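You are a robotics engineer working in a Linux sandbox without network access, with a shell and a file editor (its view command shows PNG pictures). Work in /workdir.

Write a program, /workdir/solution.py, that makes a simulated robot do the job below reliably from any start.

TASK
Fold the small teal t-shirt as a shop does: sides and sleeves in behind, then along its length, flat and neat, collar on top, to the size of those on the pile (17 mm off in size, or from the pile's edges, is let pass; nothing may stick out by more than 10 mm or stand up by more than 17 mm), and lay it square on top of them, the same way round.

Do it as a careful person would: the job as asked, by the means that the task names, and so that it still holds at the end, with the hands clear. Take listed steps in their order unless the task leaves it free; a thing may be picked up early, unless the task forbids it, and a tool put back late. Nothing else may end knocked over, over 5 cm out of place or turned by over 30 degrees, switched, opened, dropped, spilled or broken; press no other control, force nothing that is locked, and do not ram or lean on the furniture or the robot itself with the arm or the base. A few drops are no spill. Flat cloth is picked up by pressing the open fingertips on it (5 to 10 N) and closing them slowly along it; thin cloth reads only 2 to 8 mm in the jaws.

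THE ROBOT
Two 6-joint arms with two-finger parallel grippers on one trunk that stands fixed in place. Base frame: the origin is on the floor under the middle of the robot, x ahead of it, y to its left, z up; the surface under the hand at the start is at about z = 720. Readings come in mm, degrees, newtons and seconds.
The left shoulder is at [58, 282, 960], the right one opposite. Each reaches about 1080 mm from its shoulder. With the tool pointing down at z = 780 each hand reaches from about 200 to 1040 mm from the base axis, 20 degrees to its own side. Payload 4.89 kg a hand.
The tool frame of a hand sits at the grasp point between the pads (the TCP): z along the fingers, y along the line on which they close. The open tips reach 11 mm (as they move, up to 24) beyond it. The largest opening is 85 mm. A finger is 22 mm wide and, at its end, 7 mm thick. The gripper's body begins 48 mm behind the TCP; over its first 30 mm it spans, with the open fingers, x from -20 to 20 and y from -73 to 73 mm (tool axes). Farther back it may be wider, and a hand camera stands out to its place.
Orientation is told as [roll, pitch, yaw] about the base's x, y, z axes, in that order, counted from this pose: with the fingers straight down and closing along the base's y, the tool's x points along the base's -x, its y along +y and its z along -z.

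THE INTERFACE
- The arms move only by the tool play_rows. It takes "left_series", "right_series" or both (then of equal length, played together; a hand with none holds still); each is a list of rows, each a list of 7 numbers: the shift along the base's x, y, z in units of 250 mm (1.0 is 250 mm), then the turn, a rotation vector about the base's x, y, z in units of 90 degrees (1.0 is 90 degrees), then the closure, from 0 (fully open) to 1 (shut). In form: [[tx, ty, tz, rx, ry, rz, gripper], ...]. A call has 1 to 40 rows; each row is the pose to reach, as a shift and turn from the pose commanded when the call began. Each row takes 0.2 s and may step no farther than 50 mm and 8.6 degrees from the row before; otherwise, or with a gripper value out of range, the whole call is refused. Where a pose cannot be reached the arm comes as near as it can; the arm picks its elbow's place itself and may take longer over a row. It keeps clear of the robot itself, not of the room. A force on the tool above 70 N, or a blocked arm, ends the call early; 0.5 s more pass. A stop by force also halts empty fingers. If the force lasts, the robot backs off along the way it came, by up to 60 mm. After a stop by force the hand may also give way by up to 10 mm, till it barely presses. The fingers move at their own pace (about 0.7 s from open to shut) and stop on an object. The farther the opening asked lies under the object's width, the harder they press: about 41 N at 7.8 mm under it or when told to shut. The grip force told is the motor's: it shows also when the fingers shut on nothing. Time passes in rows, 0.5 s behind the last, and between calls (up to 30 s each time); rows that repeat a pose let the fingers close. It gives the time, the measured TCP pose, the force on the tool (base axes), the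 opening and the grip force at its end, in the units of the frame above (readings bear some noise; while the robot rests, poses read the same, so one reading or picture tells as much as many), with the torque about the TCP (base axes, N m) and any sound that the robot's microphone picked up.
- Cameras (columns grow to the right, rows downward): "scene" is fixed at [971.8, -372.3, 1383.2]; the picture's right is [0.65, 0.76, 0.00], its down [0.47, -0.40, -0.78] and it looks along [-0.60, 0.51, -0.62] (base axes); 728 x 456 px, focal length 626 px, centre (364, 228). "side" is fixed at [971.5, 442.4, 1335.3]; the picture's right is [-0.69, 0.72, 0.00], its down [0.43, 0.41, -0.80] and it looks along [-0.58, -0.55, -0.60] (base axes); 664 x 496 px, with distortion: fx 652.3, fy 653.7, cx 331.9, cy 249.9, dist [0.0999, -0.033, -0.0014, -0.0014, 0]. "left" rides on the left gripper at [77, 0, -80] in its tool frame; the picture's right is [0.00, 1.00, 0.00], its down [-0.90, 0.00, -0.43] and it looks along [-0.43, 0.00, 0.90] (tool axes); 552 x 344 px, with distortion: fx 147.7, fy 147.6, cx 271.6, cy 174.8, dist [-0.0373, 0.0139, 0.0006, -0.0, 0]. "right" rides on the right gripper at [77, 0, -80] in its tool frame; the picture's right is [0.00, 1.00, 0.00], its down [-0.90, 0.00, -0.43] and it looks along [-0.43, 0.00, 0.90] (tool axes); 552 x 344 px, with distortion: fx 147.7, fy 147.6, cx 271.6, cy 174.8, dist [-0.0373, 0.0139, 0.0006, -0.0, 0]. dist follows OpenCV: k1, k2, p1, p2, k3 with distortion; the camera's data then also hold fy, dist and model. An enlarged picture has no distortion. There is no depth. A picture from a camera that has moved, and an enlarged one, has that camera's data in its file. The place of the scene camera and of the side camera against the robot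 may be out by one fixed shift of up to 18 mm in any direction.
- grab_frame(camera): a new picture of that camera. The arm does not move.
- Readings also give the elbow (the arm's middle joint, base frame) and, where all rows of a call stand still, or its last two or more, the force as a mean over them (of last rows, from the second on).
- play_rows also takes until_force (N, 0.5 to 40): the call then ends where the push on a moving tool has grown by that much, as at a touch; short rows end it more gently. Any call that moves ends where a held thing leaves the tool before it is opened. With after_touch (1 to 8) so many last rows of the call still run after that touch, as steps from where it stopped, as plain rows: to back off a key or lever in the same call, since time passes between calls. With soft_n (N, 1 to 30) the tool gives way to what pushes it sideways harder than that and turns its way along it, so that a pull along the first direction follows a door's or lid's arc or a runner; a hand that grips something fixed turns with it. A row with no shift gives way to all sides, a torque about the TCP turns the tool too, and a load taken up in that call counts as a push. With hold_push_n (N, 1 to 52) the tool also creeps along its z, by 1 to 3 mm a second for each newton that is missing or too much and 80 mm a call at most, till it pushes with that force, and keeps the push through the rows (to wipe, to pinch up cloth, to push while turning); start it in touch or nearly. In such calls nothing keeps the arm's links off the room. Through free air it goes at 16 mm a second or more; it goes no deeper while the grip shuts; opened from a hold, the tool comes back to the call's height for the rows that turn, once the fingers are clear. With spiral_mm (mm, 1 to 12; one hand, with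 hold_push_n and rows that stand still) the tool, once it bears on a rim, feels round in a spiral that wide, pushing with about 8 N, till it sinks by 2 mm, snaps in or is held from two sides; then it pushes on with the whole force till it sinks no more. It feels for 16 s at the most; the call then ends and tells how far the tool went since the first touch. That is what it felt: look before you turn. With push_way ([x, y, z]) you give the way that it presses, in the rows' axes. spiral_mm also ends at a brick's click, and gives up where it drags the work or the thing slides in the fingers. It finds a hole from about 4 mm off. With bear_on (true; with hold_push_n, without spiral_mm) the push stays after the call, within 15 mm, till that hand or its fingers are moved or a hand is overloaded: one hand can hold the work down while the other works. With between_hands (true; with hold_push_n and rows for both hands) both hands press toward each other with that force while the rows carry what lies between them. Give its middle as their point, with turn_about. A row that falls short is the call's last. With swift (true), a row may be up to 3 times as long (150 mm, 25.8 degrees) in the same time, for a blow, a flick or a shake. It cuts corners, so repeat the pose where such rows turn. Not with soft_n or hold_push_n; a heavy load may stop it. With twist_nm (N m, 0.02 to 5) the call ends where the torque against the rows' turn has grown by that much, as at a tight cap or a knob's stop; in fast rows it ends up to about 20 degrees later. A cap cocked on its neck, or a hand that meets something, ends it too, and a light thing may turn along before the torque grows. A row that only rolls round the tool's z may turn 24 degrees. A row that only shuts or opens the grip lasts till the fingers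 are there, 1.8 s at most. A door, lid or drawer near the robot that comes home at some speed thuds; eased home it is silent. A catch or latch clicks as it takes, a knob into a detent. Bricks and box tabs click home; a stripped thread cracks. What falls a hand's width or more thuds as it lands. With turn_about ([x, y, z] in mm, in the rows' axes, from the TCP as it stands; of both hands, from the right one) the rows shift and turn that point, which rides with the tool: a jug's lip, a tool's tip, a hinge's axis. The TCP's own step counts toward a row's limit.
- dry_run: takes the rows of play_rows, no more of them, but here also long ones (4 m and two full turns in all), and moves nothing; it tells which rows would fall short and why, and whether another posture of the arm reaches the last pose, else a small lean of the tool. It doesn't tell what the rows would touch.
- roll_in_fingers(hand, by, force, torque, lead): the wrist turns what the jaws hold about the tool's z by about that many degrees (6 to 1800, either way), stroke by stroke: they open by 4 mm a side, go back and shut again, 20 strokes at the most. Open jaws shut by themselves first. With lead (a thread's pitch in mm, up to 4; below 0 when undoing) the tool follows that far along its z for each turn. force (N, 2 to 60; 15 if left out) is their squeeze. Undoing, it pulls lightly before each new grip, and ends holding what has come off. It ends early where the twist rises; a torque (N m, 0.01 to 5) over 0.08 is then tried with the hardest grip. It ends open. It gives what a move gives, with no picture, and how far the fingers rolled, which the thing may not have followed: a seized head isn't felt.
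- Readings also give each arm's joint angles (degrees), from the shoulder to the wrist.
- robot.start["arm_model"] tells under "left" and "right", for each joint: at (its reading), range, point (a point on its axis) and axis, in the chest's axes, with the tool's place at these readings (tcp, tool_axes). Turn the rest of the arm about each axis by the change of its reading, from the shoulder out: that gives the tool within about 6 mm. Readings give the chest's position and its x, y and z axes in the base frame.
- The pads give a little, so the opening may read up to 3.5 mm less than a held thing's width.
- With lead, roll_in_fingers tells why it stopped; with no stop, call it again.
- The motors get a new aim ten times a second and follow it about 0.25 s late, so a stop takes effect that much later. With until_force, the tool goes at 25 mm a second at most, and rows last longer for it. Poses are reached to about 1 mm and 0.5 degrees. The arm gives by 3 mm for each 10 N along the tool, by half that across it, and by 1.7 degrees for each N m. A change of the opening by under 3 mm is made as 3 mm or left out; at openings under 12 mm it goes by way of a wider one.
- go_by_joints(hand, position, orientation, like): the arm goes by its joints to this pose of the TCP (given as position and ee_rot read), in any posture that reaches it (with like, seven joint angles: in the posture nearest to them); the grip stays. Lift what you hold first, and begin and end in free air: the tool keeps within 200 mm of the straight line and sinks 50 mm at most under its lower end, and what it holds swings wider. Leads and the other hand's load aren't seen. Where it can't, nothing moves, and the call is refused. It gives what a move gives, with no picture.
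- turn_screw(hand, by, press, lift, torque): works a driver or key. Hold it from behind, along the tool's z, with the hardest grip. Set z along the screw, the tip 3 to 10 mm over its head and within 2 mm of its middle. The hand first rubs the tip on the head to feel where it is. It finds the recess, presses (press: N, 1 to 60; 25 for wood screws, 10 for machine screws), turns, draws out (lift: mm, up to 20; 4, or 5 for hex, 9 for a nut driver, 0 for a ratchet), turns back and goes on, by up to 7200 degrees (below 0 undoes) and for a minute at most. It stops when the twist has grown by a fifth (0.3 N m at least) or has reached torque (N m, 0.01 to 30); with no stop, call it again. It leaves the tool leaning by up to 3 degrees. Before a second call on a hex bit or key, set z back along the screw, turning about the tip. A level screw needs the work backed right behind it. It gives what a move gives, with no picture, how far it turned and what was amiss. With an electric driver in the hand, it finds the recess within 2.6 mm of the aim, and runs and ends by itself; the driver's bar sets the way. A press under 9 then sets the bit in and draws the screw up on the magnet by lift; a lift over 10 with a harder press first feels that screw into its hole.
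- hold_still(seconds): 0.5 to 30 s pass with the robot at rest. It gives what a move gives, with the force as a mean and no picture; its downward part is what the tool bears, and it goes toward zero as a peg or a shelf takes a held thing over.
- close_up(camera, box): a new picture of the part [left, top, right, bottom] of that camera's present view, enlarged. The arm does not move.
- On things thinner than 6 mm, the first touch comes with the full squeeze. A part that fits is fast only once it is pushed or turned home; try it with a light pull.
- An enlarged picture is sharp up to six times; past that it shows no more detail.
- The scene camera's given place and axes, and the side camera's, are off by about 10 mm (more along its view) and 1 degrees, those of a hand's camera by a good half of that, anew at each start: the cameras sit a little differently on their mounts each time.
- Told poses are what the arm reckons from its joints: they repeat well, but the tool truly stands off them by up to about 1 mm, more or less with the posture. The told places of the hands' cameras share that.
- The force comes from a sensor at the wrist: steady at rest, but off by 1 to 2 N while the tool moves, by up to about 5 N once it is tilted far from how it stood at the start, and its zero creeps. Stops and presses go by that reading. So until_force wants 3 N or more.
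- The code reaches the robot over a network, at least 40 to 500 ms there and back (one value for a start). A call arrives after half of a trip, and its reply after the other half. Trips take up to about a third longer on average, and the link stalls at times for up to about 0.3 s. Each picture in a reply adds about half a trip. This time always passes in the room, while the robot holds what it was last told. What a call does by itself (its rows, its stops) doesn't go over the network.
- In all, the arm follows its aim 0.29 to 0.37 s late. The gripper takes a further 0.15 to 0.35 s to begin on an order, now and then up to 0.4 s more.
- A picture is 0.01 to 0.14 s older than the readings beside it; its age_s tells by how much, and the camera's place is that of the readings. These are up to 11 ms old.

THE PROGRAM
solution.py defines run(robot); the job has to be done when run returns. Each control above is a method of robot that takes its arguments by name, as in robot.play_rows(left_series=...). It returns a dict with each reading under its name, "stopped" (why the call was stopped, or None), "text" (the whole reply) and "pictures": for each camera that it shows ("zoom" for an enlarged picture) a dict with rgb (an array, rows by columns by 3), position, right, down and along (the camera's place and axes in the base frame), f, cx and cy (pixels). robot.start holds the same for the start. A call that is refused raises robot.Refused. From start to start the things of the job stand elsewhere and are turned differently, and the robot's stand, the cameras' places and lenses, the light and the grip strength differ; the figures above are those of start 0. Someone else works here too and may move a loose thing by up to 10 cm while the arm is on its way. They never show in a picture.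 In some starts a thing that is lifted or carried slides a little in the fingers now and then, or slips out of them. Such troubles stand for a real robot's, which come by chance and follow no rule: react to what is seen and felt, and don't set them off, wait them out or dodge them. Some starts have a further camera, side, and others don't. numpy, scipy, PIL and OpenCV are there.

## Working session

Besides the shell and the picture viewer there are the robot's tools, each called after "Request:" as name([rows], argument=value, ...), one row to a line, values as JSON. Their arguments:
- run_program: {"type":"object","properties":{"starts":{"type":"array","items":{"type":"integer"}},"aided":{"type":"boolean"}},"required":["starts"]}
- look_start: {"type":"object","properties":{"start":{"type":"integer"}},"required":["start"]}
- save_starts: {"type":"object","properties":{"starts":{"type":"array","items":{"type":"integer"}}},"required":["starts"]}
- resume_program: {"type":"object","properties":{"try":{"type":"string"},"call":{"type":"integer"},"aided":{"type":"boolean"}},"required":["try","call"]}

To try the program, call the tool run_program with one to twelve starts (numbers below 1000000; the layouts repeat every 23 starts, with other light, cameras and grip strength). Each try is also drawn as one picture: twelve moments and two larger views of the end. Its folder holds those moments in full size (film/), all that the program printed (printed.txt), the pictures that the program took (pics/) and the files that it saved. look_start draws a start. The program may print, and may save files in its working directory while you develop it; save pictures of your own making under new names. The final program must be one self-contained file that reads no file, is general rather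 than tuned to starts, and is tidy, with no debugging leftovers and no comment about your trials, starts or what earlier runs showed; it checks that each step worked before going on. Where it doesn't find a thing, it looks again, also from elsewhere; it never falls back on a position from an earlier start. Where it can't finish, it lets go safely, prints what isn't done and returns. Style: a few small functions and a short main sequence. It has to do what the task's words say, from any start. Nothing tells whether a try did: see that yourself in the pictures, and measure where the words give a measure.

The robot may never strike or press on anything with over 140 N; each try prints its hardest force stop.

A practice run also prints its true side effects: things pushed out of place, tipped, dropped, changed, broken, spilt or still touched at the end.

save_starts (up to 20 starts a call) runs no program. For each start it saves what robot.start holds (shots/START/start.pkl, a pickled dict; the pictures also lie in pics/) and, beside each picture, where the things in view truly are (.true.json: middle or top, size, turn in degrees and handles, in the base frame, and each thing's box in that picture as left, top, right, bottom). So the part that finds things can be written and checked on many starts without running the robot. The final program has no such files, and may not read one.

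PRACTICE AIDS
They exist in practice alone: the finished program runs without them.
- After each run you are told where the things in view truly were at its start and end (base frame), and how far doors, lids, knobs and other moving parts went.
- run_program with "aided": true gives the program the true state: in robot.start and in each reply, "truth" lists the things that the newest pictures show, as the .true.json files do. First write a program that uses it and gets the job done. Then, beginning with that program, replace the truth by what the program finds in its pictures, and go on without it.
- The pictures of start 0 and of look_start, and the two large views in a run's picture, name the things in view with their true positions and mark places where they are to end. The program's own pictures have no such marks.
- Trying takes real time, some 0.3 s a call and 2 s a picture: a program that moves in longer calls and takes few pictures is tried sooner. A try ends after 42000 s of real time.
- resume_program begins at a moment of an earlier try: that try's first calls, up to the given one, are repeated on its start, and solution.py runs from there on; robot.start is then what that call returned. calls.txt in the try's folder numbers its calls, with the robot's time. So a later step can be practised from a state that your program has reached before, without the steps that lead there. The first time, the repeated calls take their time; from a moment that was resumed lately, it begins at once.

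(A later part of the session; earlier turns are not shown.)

```bash
cd /workdir/dev; ls -la; cat p_base.py
```

```text
total 34264
drwxr-xr-x 2 agent agent     4096 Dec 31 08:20 .
drwxr-xr-x 8 agent agent     4096 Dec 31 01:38 ..
-rw-r--r-- 1 agent agent      638 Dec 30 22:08 arm.py
-rw-r--r-- 1 agent agent     2837 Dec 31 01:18 cal.py
-rw-r--r-- 1 agent agent     2030 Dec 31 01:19 cal2.py
-rw-r--r-- 1 agent agent 13079766 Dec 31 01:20 col.pkl
-rw-r--r-- 1 agent agent     2163 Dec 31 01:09 col.py
-rw-r--r-- 1 agent agent     2622 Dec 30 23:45 e1.py
-rw-r--r-- 1 agent agent     5150 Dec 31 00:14 e2.py
-rw-r--r-- 1 agent agent     4222 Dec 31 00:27 e3.py
-rw-r--r-- 1 agent agent     1184 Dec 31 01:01 e4.py
-rw-r--r-- 1 agent agent      548 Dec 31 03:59 exp.py
-rw-r--r-- 1 agent agent      923 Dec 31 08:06 fin.py
-rw-r--r-- 1 agent agent      971 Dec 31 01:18 lay.py
-rwxr-xr-x 1 agent agent      255 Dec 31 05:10 lg.sh
-rw-r--r-- 1 agent agent     3796 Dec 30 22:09 lib0.py
-rw-r--r-- 1 agent agent     4098 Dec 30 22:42 lib1.py
-rw-r--r-- 1 agent agent     5387 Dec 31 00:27 lib2.py
-rw-r--r-- 1 agent agent     1608 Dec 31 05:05 lk.py
-rw-r--r-- 1 agent agent      638 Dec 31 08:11 m1.py
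-rw-r--r-- 1 agent agent      905 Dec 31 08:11 m2.py
-rw-r--r-- 1 agent agent      709 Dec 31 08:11 m3.py
-rw-r--r-- 1 agent agent  3195234 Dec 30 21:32 m_left0.png
-rw-r--r-- 1 agent agent  2941503 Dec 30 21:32 m_left1.png
-rw-r--r-- 1 agent agent  2797234 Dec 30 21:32 m_right0.png
-rw-r--r-- 1 agent agent  2711516 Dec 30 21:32 m_right1.png
-rw-r--r-- 1 agent agent  3168071 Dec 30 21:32 m_scene0.png
-rw-r--r-- 1 agent agent  2921271 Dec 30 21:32 m_scene1.png
-rw-r--r-- 1 agent agent      619 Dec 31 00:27 mk.py
-rwxr-xr-x 1 agent agent      579 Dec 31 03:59 mk.sh
-rw-r--r-- 1 agent agent     3220 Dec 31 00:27 mock.py
-rw-r--r-- 1 agent agent     7607 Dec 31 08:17 mock2.py
-rw-r--r-- 1 agent agent      348 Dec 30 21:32 mont.py
-rw-r--r-- 1 agent agent      557 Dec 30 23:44 ov.py
-rw-r--r-- 1 agent agent    24469 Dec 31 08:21 p_act.py
-rw-r--r-- 1 agent agent    18592 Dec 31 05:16 p_act_014.py
-rw-r--r-- 1 agent agent    19319 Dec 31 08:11 p_act_016.py
-rw-r--r-- 1 agent agent    22409 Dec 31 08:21 p_base.py
-rw-r--r-- 1 agent agent    21810 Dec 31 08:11 p_base_016.py
-rw-r--r-- 1 agent agent      796 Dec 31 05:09 r2.py
-rw-r--r-- 1 agent agent     1143 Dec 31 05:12 r3.py
-rw-r--r-- 1 agent agent     1032 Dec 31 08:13 r4.py
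-rw-r--r-- 1 agent agent      336 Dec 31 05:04 sh.py
-rw-r--r-- 1 agent agent      622 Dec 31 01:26 t1.py
-rw-r--r-- 1 agent agent      883 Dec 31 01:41 t2.py
-rw-r--r-- 1 agent agent      596 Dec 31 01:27 t3.py
-rw-r--r-- 1 agent agent      375 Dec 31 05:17 t4.py
-rw-r--r-- 1 agent agent      648 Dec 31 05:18 t5.py
-rw-r--r-- 1 agent agent      420 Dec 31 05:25 t6.py
-rw-r--r-- 1 agent agent      502 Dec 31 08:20 t7.py
-rw-r--r-- 1 agent agent     6150 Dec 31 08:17 tail.py
-rw-r--r-- 1 agent agent  1321418 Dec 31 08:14 v.png
-rw-r--r-- 1 agent agent  2617405 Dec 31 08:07 v2.png
-rw-r--r-- 1 agent agent        5 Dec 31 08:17 variants.py
-rw-r--r-- 1 agent agent     1410 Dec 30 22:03 vis.py
-rw-r--r-- 1 agent agent      211 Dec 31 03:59 x0.py
"""Folds the teal t-shirt as a shop does and lays it on the pile.

All places are in a table frame: x runs from the table's front edge inward, y to the left
along that edge from the middle of the free lane, z up from the table top (mm, degrees).
A hand pose is [x, y, z of the shut fingertips, yaw, lean toward x, lean toward y, jaw gap].
"""
from collections import namedtuple
from itertools import combinations, product

import cv2
import numpy as np
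from scipy.interpolate import interp1d
from scipy.optimize import least_squares
from scipy.spatial.transform import Rotation

HANDS = ('left', 'right')
SIDE = {'left': 1, 'right': -1}
OTHER = {'left': 'right', 'right': 'left'}
TABLE_Z = 720.0
FINGER = 24.0                       # shut fingertips beyond the TCP
OPEN = 85.0
SPAN = 490.0                        # the shirt from sleeve to sleeve
WALL_GAP = 75.0                     # between the table's right end and the wall
TOLERANCE = 17.0
AHEAD, LEFT = np.array([1.0, 0.0]), np.array([0.0, 1.0])

Box = namedtuple('Box', 'centre axis length width')
# A point of the cloth's edge, the way out of the cloth there, a yaw to stay near, and the fingers' lean.
Grip = namedtuple('Grip', 'edge outward yaw lean', defaults=[np.zeros(2)])
# How far inside the edge the inner finger lands, the jaw gap, the tilt that lowers the outer finger, the push,
# and the shove inward that makes up for the way the closing finger drags the cloth.
Bite = namedtuple('Bite', 'depth gap tilt force shove', defaults=[0])
HEAP = Bite(22.5, 45, 0, 7)
LOOSE_SLEEVE = Bite(28, 40, 0, 7)
HEM = Bite(20, 32, 5, 7)
SIDE_EDGE = Bite(19, 32, 2, 7, 14)
SLEEVE = Bite(21, 32, 3, 7, 10)
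CORNER = Bite(26, 38, 7, 9, 16)
CREASE = Bite(28, 40, 9, 10)


class Failed(Exception):
    """A step did not work and cannot be made good."""


# ---------------------------------------------------------------- geometry

def unit(v):
    return np.asarray(v, float) / max(np.linalg.norm(v), 1e-9)


def perp(v):
    return np.array([-v[1], v[0]])


def heading(v):
    return np.degrees(np.arctan2(v[1], v[0]))


def toward(angle):
    return np.array([np.cos(np.radians(angle)), np.sin(np.radians(angle))])


def clearance(box, point):
    offset = point - box.centre
    return np.hypot(max(0, abs(offset @ box.axis) - box.length / 2), max(0, abs(offset @ perp(box.axis)) - box.width / 2))


def extreme(points, way):
    return points[np.argmax(points @ way)]


def pose(xy, z, yaw=0.0, lean=(0, 0), gap=0.0):
    return np.array([xy[0], xy[1], z, yaw, lean[0], lean[1], gap], float)


def jaw_yaw(axis, near):
    """The yaw nearest to `near` at which the jaws close along `axis`."""
    return (heading(axis) - near) % 180 - 90 + near


def tool_pose(poses):
    """TCP positions and turns of hand poses."""
    turn = (Rotation.from_rotvec(poses[:, [5, 4, 4]] * [1, -1, 0], degrees=True)
            * Rotation.from_rotvec(poses[:, [3, 3, 3]] * [0, 0, 1], degrees=True))
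    axes = turn.as_matrix()
    tcp = poses[:, :3] + FINGER * axes[:, :, 2]
    tcp[:, 2] += 9 * np.abs(axes[:, 2, 0])
    return tcp, turn


# ---------------------------------------------------------------- arms

class Arms:
    """Moves both hands and takes their pictures, in the table frame."""

    def __init__(self, robot):
        self.robot, self.reading = robot, robot.start
        self.mount = {hand: np.zeros(6) for hand in HANDS}
        self.at = {hand: pose((0, 0), 0, gap=OPEN) for hand in HANDS}
        self.origin, self.turn = np.array([0, 0, TABLE_Z]), Rotation.identity()
        self.wall = np.array([-50, -2000])      # the corner at which the wall on the right begins
        self.last_view = None
        self.shift_frame((0, 0), 0)

    def shift_frame(self, origin, angle):
        self.origin = self.origin + self.turn.apply([*origin, 0])
        self.turn = self.turn * Rotation.from_euler('z', angle, degrees=True)
        self.base = {hand: self.local([60, 420 * SIDE[hand], 960]) for hand in HANDS}
        for hand in HANDS:
            self.resync(hand)

    def local(self, point):
        return self.turn.inv().apply(np.asarray(point) - self.origin)

    def resync(self, hand):
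        """Takes the hand's pose from the last reading."""
        turn = self.turn.inv() * Rotation.from_euler('xyz', self.reading[hand + '_ee_rot'], degrees=True)
        axes = turn.as_matrix()
        lean = -unit(axes[:2, 2]) * np.degrees(np.arccos(min(1, axes[2, 2])))
        yaw = (Rotation.from_rotvec([-lean[1], lean[0], 0], degrees=True) * turn).as_rotvec(degrees=True)[2]
        tip = self.local(self.reading[hand + '_position']) - FINGER * axes[:, 2]
        self.at[hand] = pose(tip, tip[2] - 9 * abs(axes[2, 0]), yaw, lean, self.at[hand][6])

    def joints(self, hand, poses):
        """The places of the elbow and the three wrist joints at these poses, and the arm's stretch."""
        tcp, turn = tool_pose(np.atleast_2d(poses))
        back = turn.as_matrix()[:, :, 2]
        third = tcp + 242 * back - self.base[hand]
        plane = (np.arctan2(third[:, 1], third[:, 0])
                 + SIDE[hand] * np.arcsin(np.minimum(1, 134 / np.hypot(third[:, 0], third[:, 1]))))
        ahead, across = np.c_[np.cos(plane), np.sin(plane), 0 * plane], np.c_[-np.sin(plane), np.cos(plane), 0 * plane]
        link = np.cross(across, back)
        second = third - 100 * link / np.linalg.norm(link, axis=1, keepdims=True)
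        first = second + 134 * SIDE[hand] * across
        stretch = np.linalg.norm(first, axis=1)
        rise = (np.arctan2(first[:, 2], (first * ahead).sum(1))
                + np.arccos(np.clip((stretch ** 2 + 425 ** 2 - 392 ** 2) / (850 * stretch), -1, 1)))
        elbow = 425 * (np.cos(rise)[:, None] * ahead + np.outer(np.sin(rise), [0, 0, 1]))
        return np.array([elbow, first, second, third]) + self.base[hand], stretch

    def spare_reach(self, hand, poses):
        return 817 - self.joints(hand, poses)[1]

    def room(self, hand, poses):
        """How far the arm is from the shoulders, the chest and the wall."""
        joints, stretch = self.joints(hand, poses)
        wrist = (joints[1:] - self.local([0, 0, 0])) @ self.turn.as_matrix().T
        arm = np.vstack([np.linspace(joints[0], joints[1], 9), joints[2:]])
        return np.min([stretch - 170, np.linalg.norm((joints[3] - self.base[hand])[:, :2], axis=1) - 170,
                       np.linalg.norm((joints[1:] - self.base[OTHER[hand]])[..., :2], axis=2).min(0) - 275,
                       np.maximum(wrist[..., 0] - 210, np.abs(wrist[..., 1]) - 360).min(0),
                       np.maximum(arm[..., 1] - self.wall[1], self.wall[0] - arm[..., 0]).min(0) - 82], 0)

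    def roomy(self, paths):
        """The paths, with the tools' lean changed, for all alike, as little as gives the arms room."""
        changes = np.zeros((33 * 33, 7))
        changes[:, 4:6] = np.mgrid[-48:49:3, -48:49:3].reshape(2, -1).T
        best = [changes[0] * 0]
        for index in range(40, 201, 40):
            if all(self.room(hand, path[index])[0] > 0 for hand, path in paths.items()):
                best.append(best[0])
                continue
            cost = (changes ** 2 + (changes - best[-1]) ** 2 / 2).sum(1)
            for hand, path in paths.items():
                options = path[index] + changes
                cost += 20 * np.minimum(0, self.room(hand, options)) ** 2 + 1e4 * (np.linalg.norm(options[:, 4:6], axis=1) > 46)
            best.append(changes[np.argmin(cost)])
        change = interp1d(range(0, 201, 40), best, axis=0)(range(201))
        return {hand: self.leaned(hand, path + change) for hand, path in paths.items()}

    def leaned(self, hand, poses, along=None, margin=10):
        """The poses, leaning away from the arm (only along `along`, if given) as far as reach demands."""
        poses = np.array(poses, float, ndmin=2)
        out = poses[:, :2] - self.base[hand][:2]
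        if along is not None:
            out = np.outer(out @ along, along)
        out /= np.linalg.norm(out, axis=1, keepdims=True) + 1e-9
        steepest = np.interp(poses[:, 2], [0, 220], [45, 72])
        for _ in range(180):
            short = (self.spare_reach(hand, poses) < margin) & ((poses[:, 4:6] * out).sum(1) < steepest)
            if not short.any():
                break
            poses[short, 4:6] += 0.5 * out[short]
        return poses

    def reaches(self, hand, target, lean=35):
        target = self.leaned(hand, target)
        return np.linalg.norm(target[0, 4:6]) <= lean and self.spare_reach(hand, target)[0] > 5

    def plan(self, ways, step):
        """Rows through each hand's waypoints, within the limits of a step."""
        rows = {hand: [self.at[hand]] for hand in ways}
        for leg, limit in enumerate(np.broadcast_to(step, len(next(iter(ways.values()))))):
            fine = self.roomy({hand: np.linspace(rows[hand][-1], way[leg], 201) for hand, way in ways.items()})
            cost = np.full(200, 1e-9)
            for poses in fine.values():
                tcp, turn = tool_pose(poses)
                cost = np.max([cost, np.linalg.norm(np.diff(tcp, axis=0), axis=1) / limit,
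                               np.degrees((turn[1:] * turn[:-1].inv()).magnitude()) / 7.6], axis=0)
            total = np.r_[0, np.cumsum(cost)]
            marks = np.linspace(0, total[-1], int(np.ceil(total[-1])) + 1)[1:]
            for hand, poses in fine.items():
                rows[hand] += list(np.stack([np.interp(marks, total, column) for column in poses.T], 1))
        return {hand: np.array(poses[1:]) for hand, poses in rows.items()}

    def series(self, rows):
        arguments = {}
        for hand, poses in rows.items():
            tcp, turn = tool_pose(np.vstack([self.at[hand], poses]))
            arguments[hand + '_series'] = np.c_[self.turn.apply(tcp[1:] - tcp[0]) / 250,
                                                self.turn.apply((turn[1:] * turn[0].inv()).as_rotvec(degrees=True)) / 90,
                                                np.clip(1 - poses[:, 6] / OPEN, 0, 1)].tolist()
        return arguments

    def can_move(self, ways):
        rows = {hand: poses[:40] for hand, poses in self.plan(ways, 48).items()}
        return 'short' not in self.robot.dry_run(**self.series(rows))['text']

    def move(self, ways, step=48, **options):
        """Moves through the waypoints; False where the move was stopped or fell short."""
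        rows = self.plan(ways, step)
        for first in range(0, len(next(iter(rows.values()))), 40):
            part = {hand: poses[first:first + 40] for hand, poses in rows.items()}
            self.reading = self.robot.play_rows(**self.series(part), **options)
            self.at.update({hand: poses[-1] for hand, poses in part.items()})
            if self.reading['stopped'] or 'short' in self.reading['text']:
                for hand in part:
                    self.resync(hand)
                return False
        return True

    def shifted(self, hand, xy=(0, 0), up=0, gap=None):
        target = self.at[hand] + pose(xy, up)
        target[6] = target[6] if gap is None else gap
        return target

    def raised(self, hand, z):
        return self.shifted(hand, up=max(0, z - self.at[hand][2]))

    def holds(self, hand):
        return 0.4 < self.reading[hand + '_grip_width'] < 20

    def push(self, hand):
        return self.reading[hand + '_force'][2]

    def picture(self, hand):
        """An enlarged picture of the part of a hand camera's view that the fingers leave free."""
        lens = self.robot.start['pictures'][hand]
        box = np.array([-1.03, -1.1, 1.03, 0.19]) * lens['f'] + [lens['cx'], lens['cy']] * 2
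        reply = self.robot.close_up(camera=hand, box=[int(max(0, side)) for side in box])
        return dict(reply['pictures']['zoom'], hand=hand)

    def wide_picture(self, hand):
        return dict(self.robot.grab_frame(camera=hand)['pictures'][hand], hand=hand)

    def camera(self, picture, mount=None):
        """Place and axes (as columns) of a picture's camera, corrected for how it sits on its mount."""
        mount = self.mount[picture['hand']] if mount is None else mount
        axes = self.turn.inv().as_matrix() @ np.c_[picture['right'], picture['down'], picture['along']]
        return (self.local(picture['position']) + axes @ mount[:3],
                axes @ Rotation.from_rotvec(mount[3:], degrees=True).as_matrix())


# ---------------------------------------------------------------- seeing

def top_view(arms, picture, z, centre=(250, 0), half=(480, 640), res=2.0):
    """The picture laid onto the plane at height z: colours (black where unseen) and each pixel's place."""
    grid = np.dstack(np.meshgrid(*[np.arange(c - h, c + h, res) for c, h in zip(centre, half)], indexing='ij'))
    place, axes = arms.camera(picture)
    ray = (np.dstack([grid, np.full(grid.shape[:2], z)]) - place) @ axes
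    flat = np.clip(ray[..., :2] / np.maximum(ray[..., 2:], 1), -2.3, 2.3)
    k1, k2 = picture.get('dist', (0, 0))[:2]
    r2 = (flat ** 2).sum(2, keepdims=True)
    pixel = flat * (1 + k1 * r2 + k2 * r2 ** 2) * picture['f'] + [picture['cx'] - 0.5, picture['cy'] - 0.5]
    rgb = cv2.remap(np.maximum(picture['rgb'], 1), pixel.astype(np.float32), None, cv2.INTER_LINEAR)
    return rgb.astype(np.float32), grid


def seen(rgb, margin=3):
    return cv2.erode((rgb.min(2) >= 1).astype(np.uint8), np.ones((2 * margin + 1,) * 2)) > 0


def channels(rgb):
    return cv2.GaussianBlur(rgb, (0, 0), 0.8).transpose(2, 0, 1)


def is_teal(rgb):
    """Where the picture is teal, allowing for its colour cast and its compressed highlights."""
    red, green, blue = channels(rgb)
    grey = (red > 0.8 * green) & (red < 1.12 * green) & (green > 60) & (green < 210)
    cast = np.median(red[grey] / green[grey]) if grey.sum() > 200 else 0.95
    true_red, true_green = (np.minimum(light, 200) - 55 * np.log(1 - np.clip(light - 200, 0, 53) / 56) for light in (red, green))
    return (true_red < 0.81 * cast * true_green - 2) & (red < 0.93 * cast * green) & (blue > 0.75 * green) & (blue < 1.38 * green)


def blobs(mask):
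    """The filled patches of a mask, largest first."""
    mask = cv2.morphologyEx(mask.astype(np.uint8), cv2.MORPH_OPEN, np.ones((3, 3)))
    contours = cv2.findContours(mask, cv2.RETR_EXTERNAL, cv2.CHAIN_APPROX_SIMPLE)[0]
    return [cv2.drawContours(np.zeros_like(mask), [contour], 0, 1, -1) > 0
            for contour in sorted(contours, key=cv2.contourArea, reverse=True)[:6]]


def shirt_points(arms, picture, z=6, **window):
    """The places, 2 mm apart, that the shirt covers; None where it is not in view."""
    rgb, grid = top_view(arms, picture, z, **window)
    patches = blobs(is_teal(rgb))
    return grid[patches[0]] if patches and patches[0].sum() > 400 else None


def shows_print(arms, picture):
    """Whether the shirt's yellow print faces up."""
    rgb, grid = top_view(arms, picture, 6)
    red, green, blue = channels(rgb)
    shirt = blobs(is_teal(rgb))[:1]
    return any(((red > 1.4 * blue) & (green > 1.3 * blue) & patch).sum() > 120 for patch in shirt)


def profile(points, centre, axis, stations):
    """The right and left bound of the points at these stations along an axis."""
    along, across = (points - centre) @ axis, (points - centre) @ perp(axis)
    slices = [across[np.abs(along - station) <= max(3, np.abs(along - station).min())] for station in stations]
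    return np.array([(part.min() - 1, part.max() + 1) for part in slices])


def fit_box(points, axis, band=(0.15, 0.75)):
    """The box whose sides follow those of the points within a band of their length."""
    centre = points.mean(0)
    for _ in range(3):
        along = (points - centre) @ axis
        ends = np.partition(along, (6, -7))[[6, -7]]
        stations = ends[0] + np.linspace(*band, 21) * (ends[1] - ends[0])
        bounds = profile(points, centre, axis, stations)
        middle = bounds.mean(1)
        slope = np.median([(middle[j] - middle[i]) / (stations[j] - stations[i])
                           for i, j in combinations(range(21), 2)])
        offset = np.median(middle - slope * (stations - ends.mean()))
        centre, axis = centre + axis * ends.mean() + perp(axis) * offset, unit(axis + slope * perp(axis))
    return Box(centre, axis, ends[1] - ends[0] + 3, np.median(np.diff(bounds)))


def features(arms, picture):
    """Rays (in the camera's axes), descriptors and directions of a picture's distinct spots."""
    rgb, grid = top_view(arms, picture, 15, (130, 0), (520, 640), 1.6)
    grey = np.clip(np.log(rgb.mean(2) + 12) * 90 - 240, 0, 255).astype(np.uint8)
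    spots, descriptors = cv2.SIFT_create(1000, contrastThreshold=0.01).detectAndCompute(grey, seen(rgb, 7).astype(np.uint8))
    places = grid[0, 0] + (np.array([spot.pt[::-1] for spot in spots]).reshape(-1, 2) - 0.25) * 1.6
    place, axes = arms.camera(picture)
    rays = (np.c_[places, np.full(len(places), 15)] - place) @ axes
    return rays / np.linalg.norm(rays, axis=1, keepdims=True), descriptors, np.radians([spot.angle for spot in spots])


def ray_misses(camera_a, camera_b, rays_a, rays_b):
    """By how many pixels pairs of rays fail to meet."""
    a, b, baseline = rays_a @ camera_a[1].T, rays_b @ camera_b[1].T, camera_b[0] - camera_a[0]
    return 250 * np.cross(a, b) @ baseline / np.sqrt((np.cross(baseline, a) ** 2 + np.cross(baseline, b) ** 2).sum(1))


def calibrate(arms, pictures):
    """Finds how the hand cameras sit on their mounts, so that rays to the same spot meet."""
    found = [(index, features(arms, picture)) for index, picture in enumerate(pictures)]
    pairs = []
    for (i, a), (j, b) in combinations([entry for entry in found if len(entry[1][0]) > 10], 2):
        match = np.array([(best.queryIdx, best.trainIdx) for best, second in cv2.BFMatcher().knnMatch(a[1], b[1], k=2)
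                          if best.distance < 0.8 * second.distance], int).reshape(-1, 2).T
        rays = a[0][match[0]], b[0][match[1]]
        good = ((np.abs(ray_misses(arms.camera(pictures[i]), arms.camera(pictures[j]), *rays)) < 9)
                & (np.cos(a[2][match[0]] - b[2][match[1]]) > 0.95))
        pairs.append((i, j, rays[0][good], rays[1][good]))

    def residuals(mounts, scale):
        cameras = [arms.camera(p, mounts.reshape(2, 6)[HANDS.index(p['hand'])]) for p in pictures]
        miss = np.concatenate([[]] + [ray_misses(cameras[i], cameras[j], a, b) for i, j, a, b in pairs])
        return np.r_[scale * np.sign(miss) * np.sqrt(np.log1p((miss / scale) ** 2)),
                     mounts / np.tile([13, 13, 25, 1.3, 1.3, 1.3], 2)]

    mounts = np.zeros(12)
    for scale in (2, 0.4):
        mounts = least_squares(residuals, mounts, args=(scale,)).x
    arms.mount = dict(zip(HANDS, mounts.reshape(2, 6)))


def find_edge(arms, pictures, heap):
    """The table's front edge, as the straight border of the floor: its point before the heap and its normal's angle."""
    border = []
    for picture in pictures:
        rgb, grid = top_view(arms, picture, 0, heap, (600, 600), 3)
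        red, green, blue = channels(rgb)
        floor = ((red > 1.15 * green) & (red > 1.45 * blue)).astype(np.uint8)
        floor = cv2.morphologyEx(floor, cv2.MORPH_OPEN, np.ones((3, 3))) > 0
        border.append(grid[floor & ~np.roll(floor, -1, 0) & seen(rgb)] + [1.5, 0] - heap)
    border = np.vstack(border)
    votes = {angle: np.convolve(np.histogram(border @ toward(angle), np.arange(-500, -100, 2))[0], [1, 2, 2, 2, 1], 'same')
             for angle in np.arange(-70, 70, 0.5)}
    angle = max(votes, key=lambda key: votes[key].max())
    if votes[angle].max() < 120:
        return None
    return heap + toward(angle) * (2 * votes[angle].argmax() - 499), angle


def pile_points(arms, picture, z):
    """The places and colours of the pile's top shirt: the nearest coloured patch of a shirt's size."""
    rgb, grid = top_view(arms, picture, z)
    colour = cv2.GaussianBlur(rgb, (0, 0), 0.8)
    tint = colour / (colour.sum(2, keepdims=True) + 3)
    vivid = (np.ptp(colour, axis=2) > 0.45 * colour.max(2) + 3) & ~is_teal(rgb) & (grid[..., 0] > 15)
    patches = [patch for patch in blobs(vivid) if 6000 < patch.sum() < 22000]
    if not patches:
        return None
    patch = min(patches, key=lambda patch: abs(grid[patch][:, 1].mean()))
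    top = blobs(patch & (np.linalg.norm(tint - np.median(tint[patch], 0), axis=2) < 0.085))[0]
    if not seen(rgb)[top].all():
        return None
    return grid[top], top, rgb


def pile_box(points, top, rgb):
    """The pile's box, its axis toward the end that shows the collar's seams."""
    corners = cv2.boxPoints(cv2.minAreaRect(points.astype(np.float32)))
    axis = unit(max(corners[1] - corners[0], corners[2] - corners[1], key=np.linalg.norm))
    shade = np.log(cv2.GaussianBlur(rgb.sum(2), (0, 0), 1) + 9)
    seams = np.abs(shade - cv2.GaussianBlur(shade, (0, 0), 3))[top]
    inner = (cv2.erode(top.astype(np.uint8), np.ones((13, 13))) > 0)[top]
    along, across = (points - points.mean(0)) @ axis, (points - points.mean(0)) @ perp(axis)
    score = [seams[inner & (way * along > 30) & (np.abs(across) < 55)].mean() for way in (1, -1)]
    box = fit_box(points, axis if score[0] > score[1] else -axis)
    return box._replace(length=box.length + 5, width=box.width + 8)     # the rounded rim lies in shade


def left_bound(arms, pictures, beyond):
    """Where, left of `beyond`, other things begin on the table; they show as sharp edges in several pictures."""
    cluttered = 0
    for picture in pictures:
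        rgb, grid = top_view(arms, picture, 10, (250, 0), (225, 600))
        shade = np.log(cv2.GaussianBlur(rgb.sum(2), (0, 0), 1) + 30)
        sharp = (np.hypot(*np.gradient(shade)) > 0.09) & seen(rgb, 5)
        cluttered = cluttered + cv2.dilate(sharp.astype(np.uint8), np.ones((5, 5)))
    taken = grid[0, :, 1][(cluttered >= 2).sum(0) > 20]
    return taken[taken > beyond].min(initial=600) + 6


def table_end(arms, pictures, beyond):
    """Where, right of `beyond`, the table ends: the strongest straight step in shade that the pictures share."""
    steps = 0
    for picture in pictures:
        rgb, grid = top_view(arms, picture, 0, (250, beyond - 200), (230, 200))
        step = np.diff(np.log(cv2.GaussianBlur(rgb, (0, 0), 1.5) + 20), axis=1) * seen(rgb, 7)[:, 1:, None]
        steps = steps + np.abs(np.clip(step, -0.03, 0.03).mean(0)).sum(1)
    return grid[0, np.argmax(steps), 1]
```

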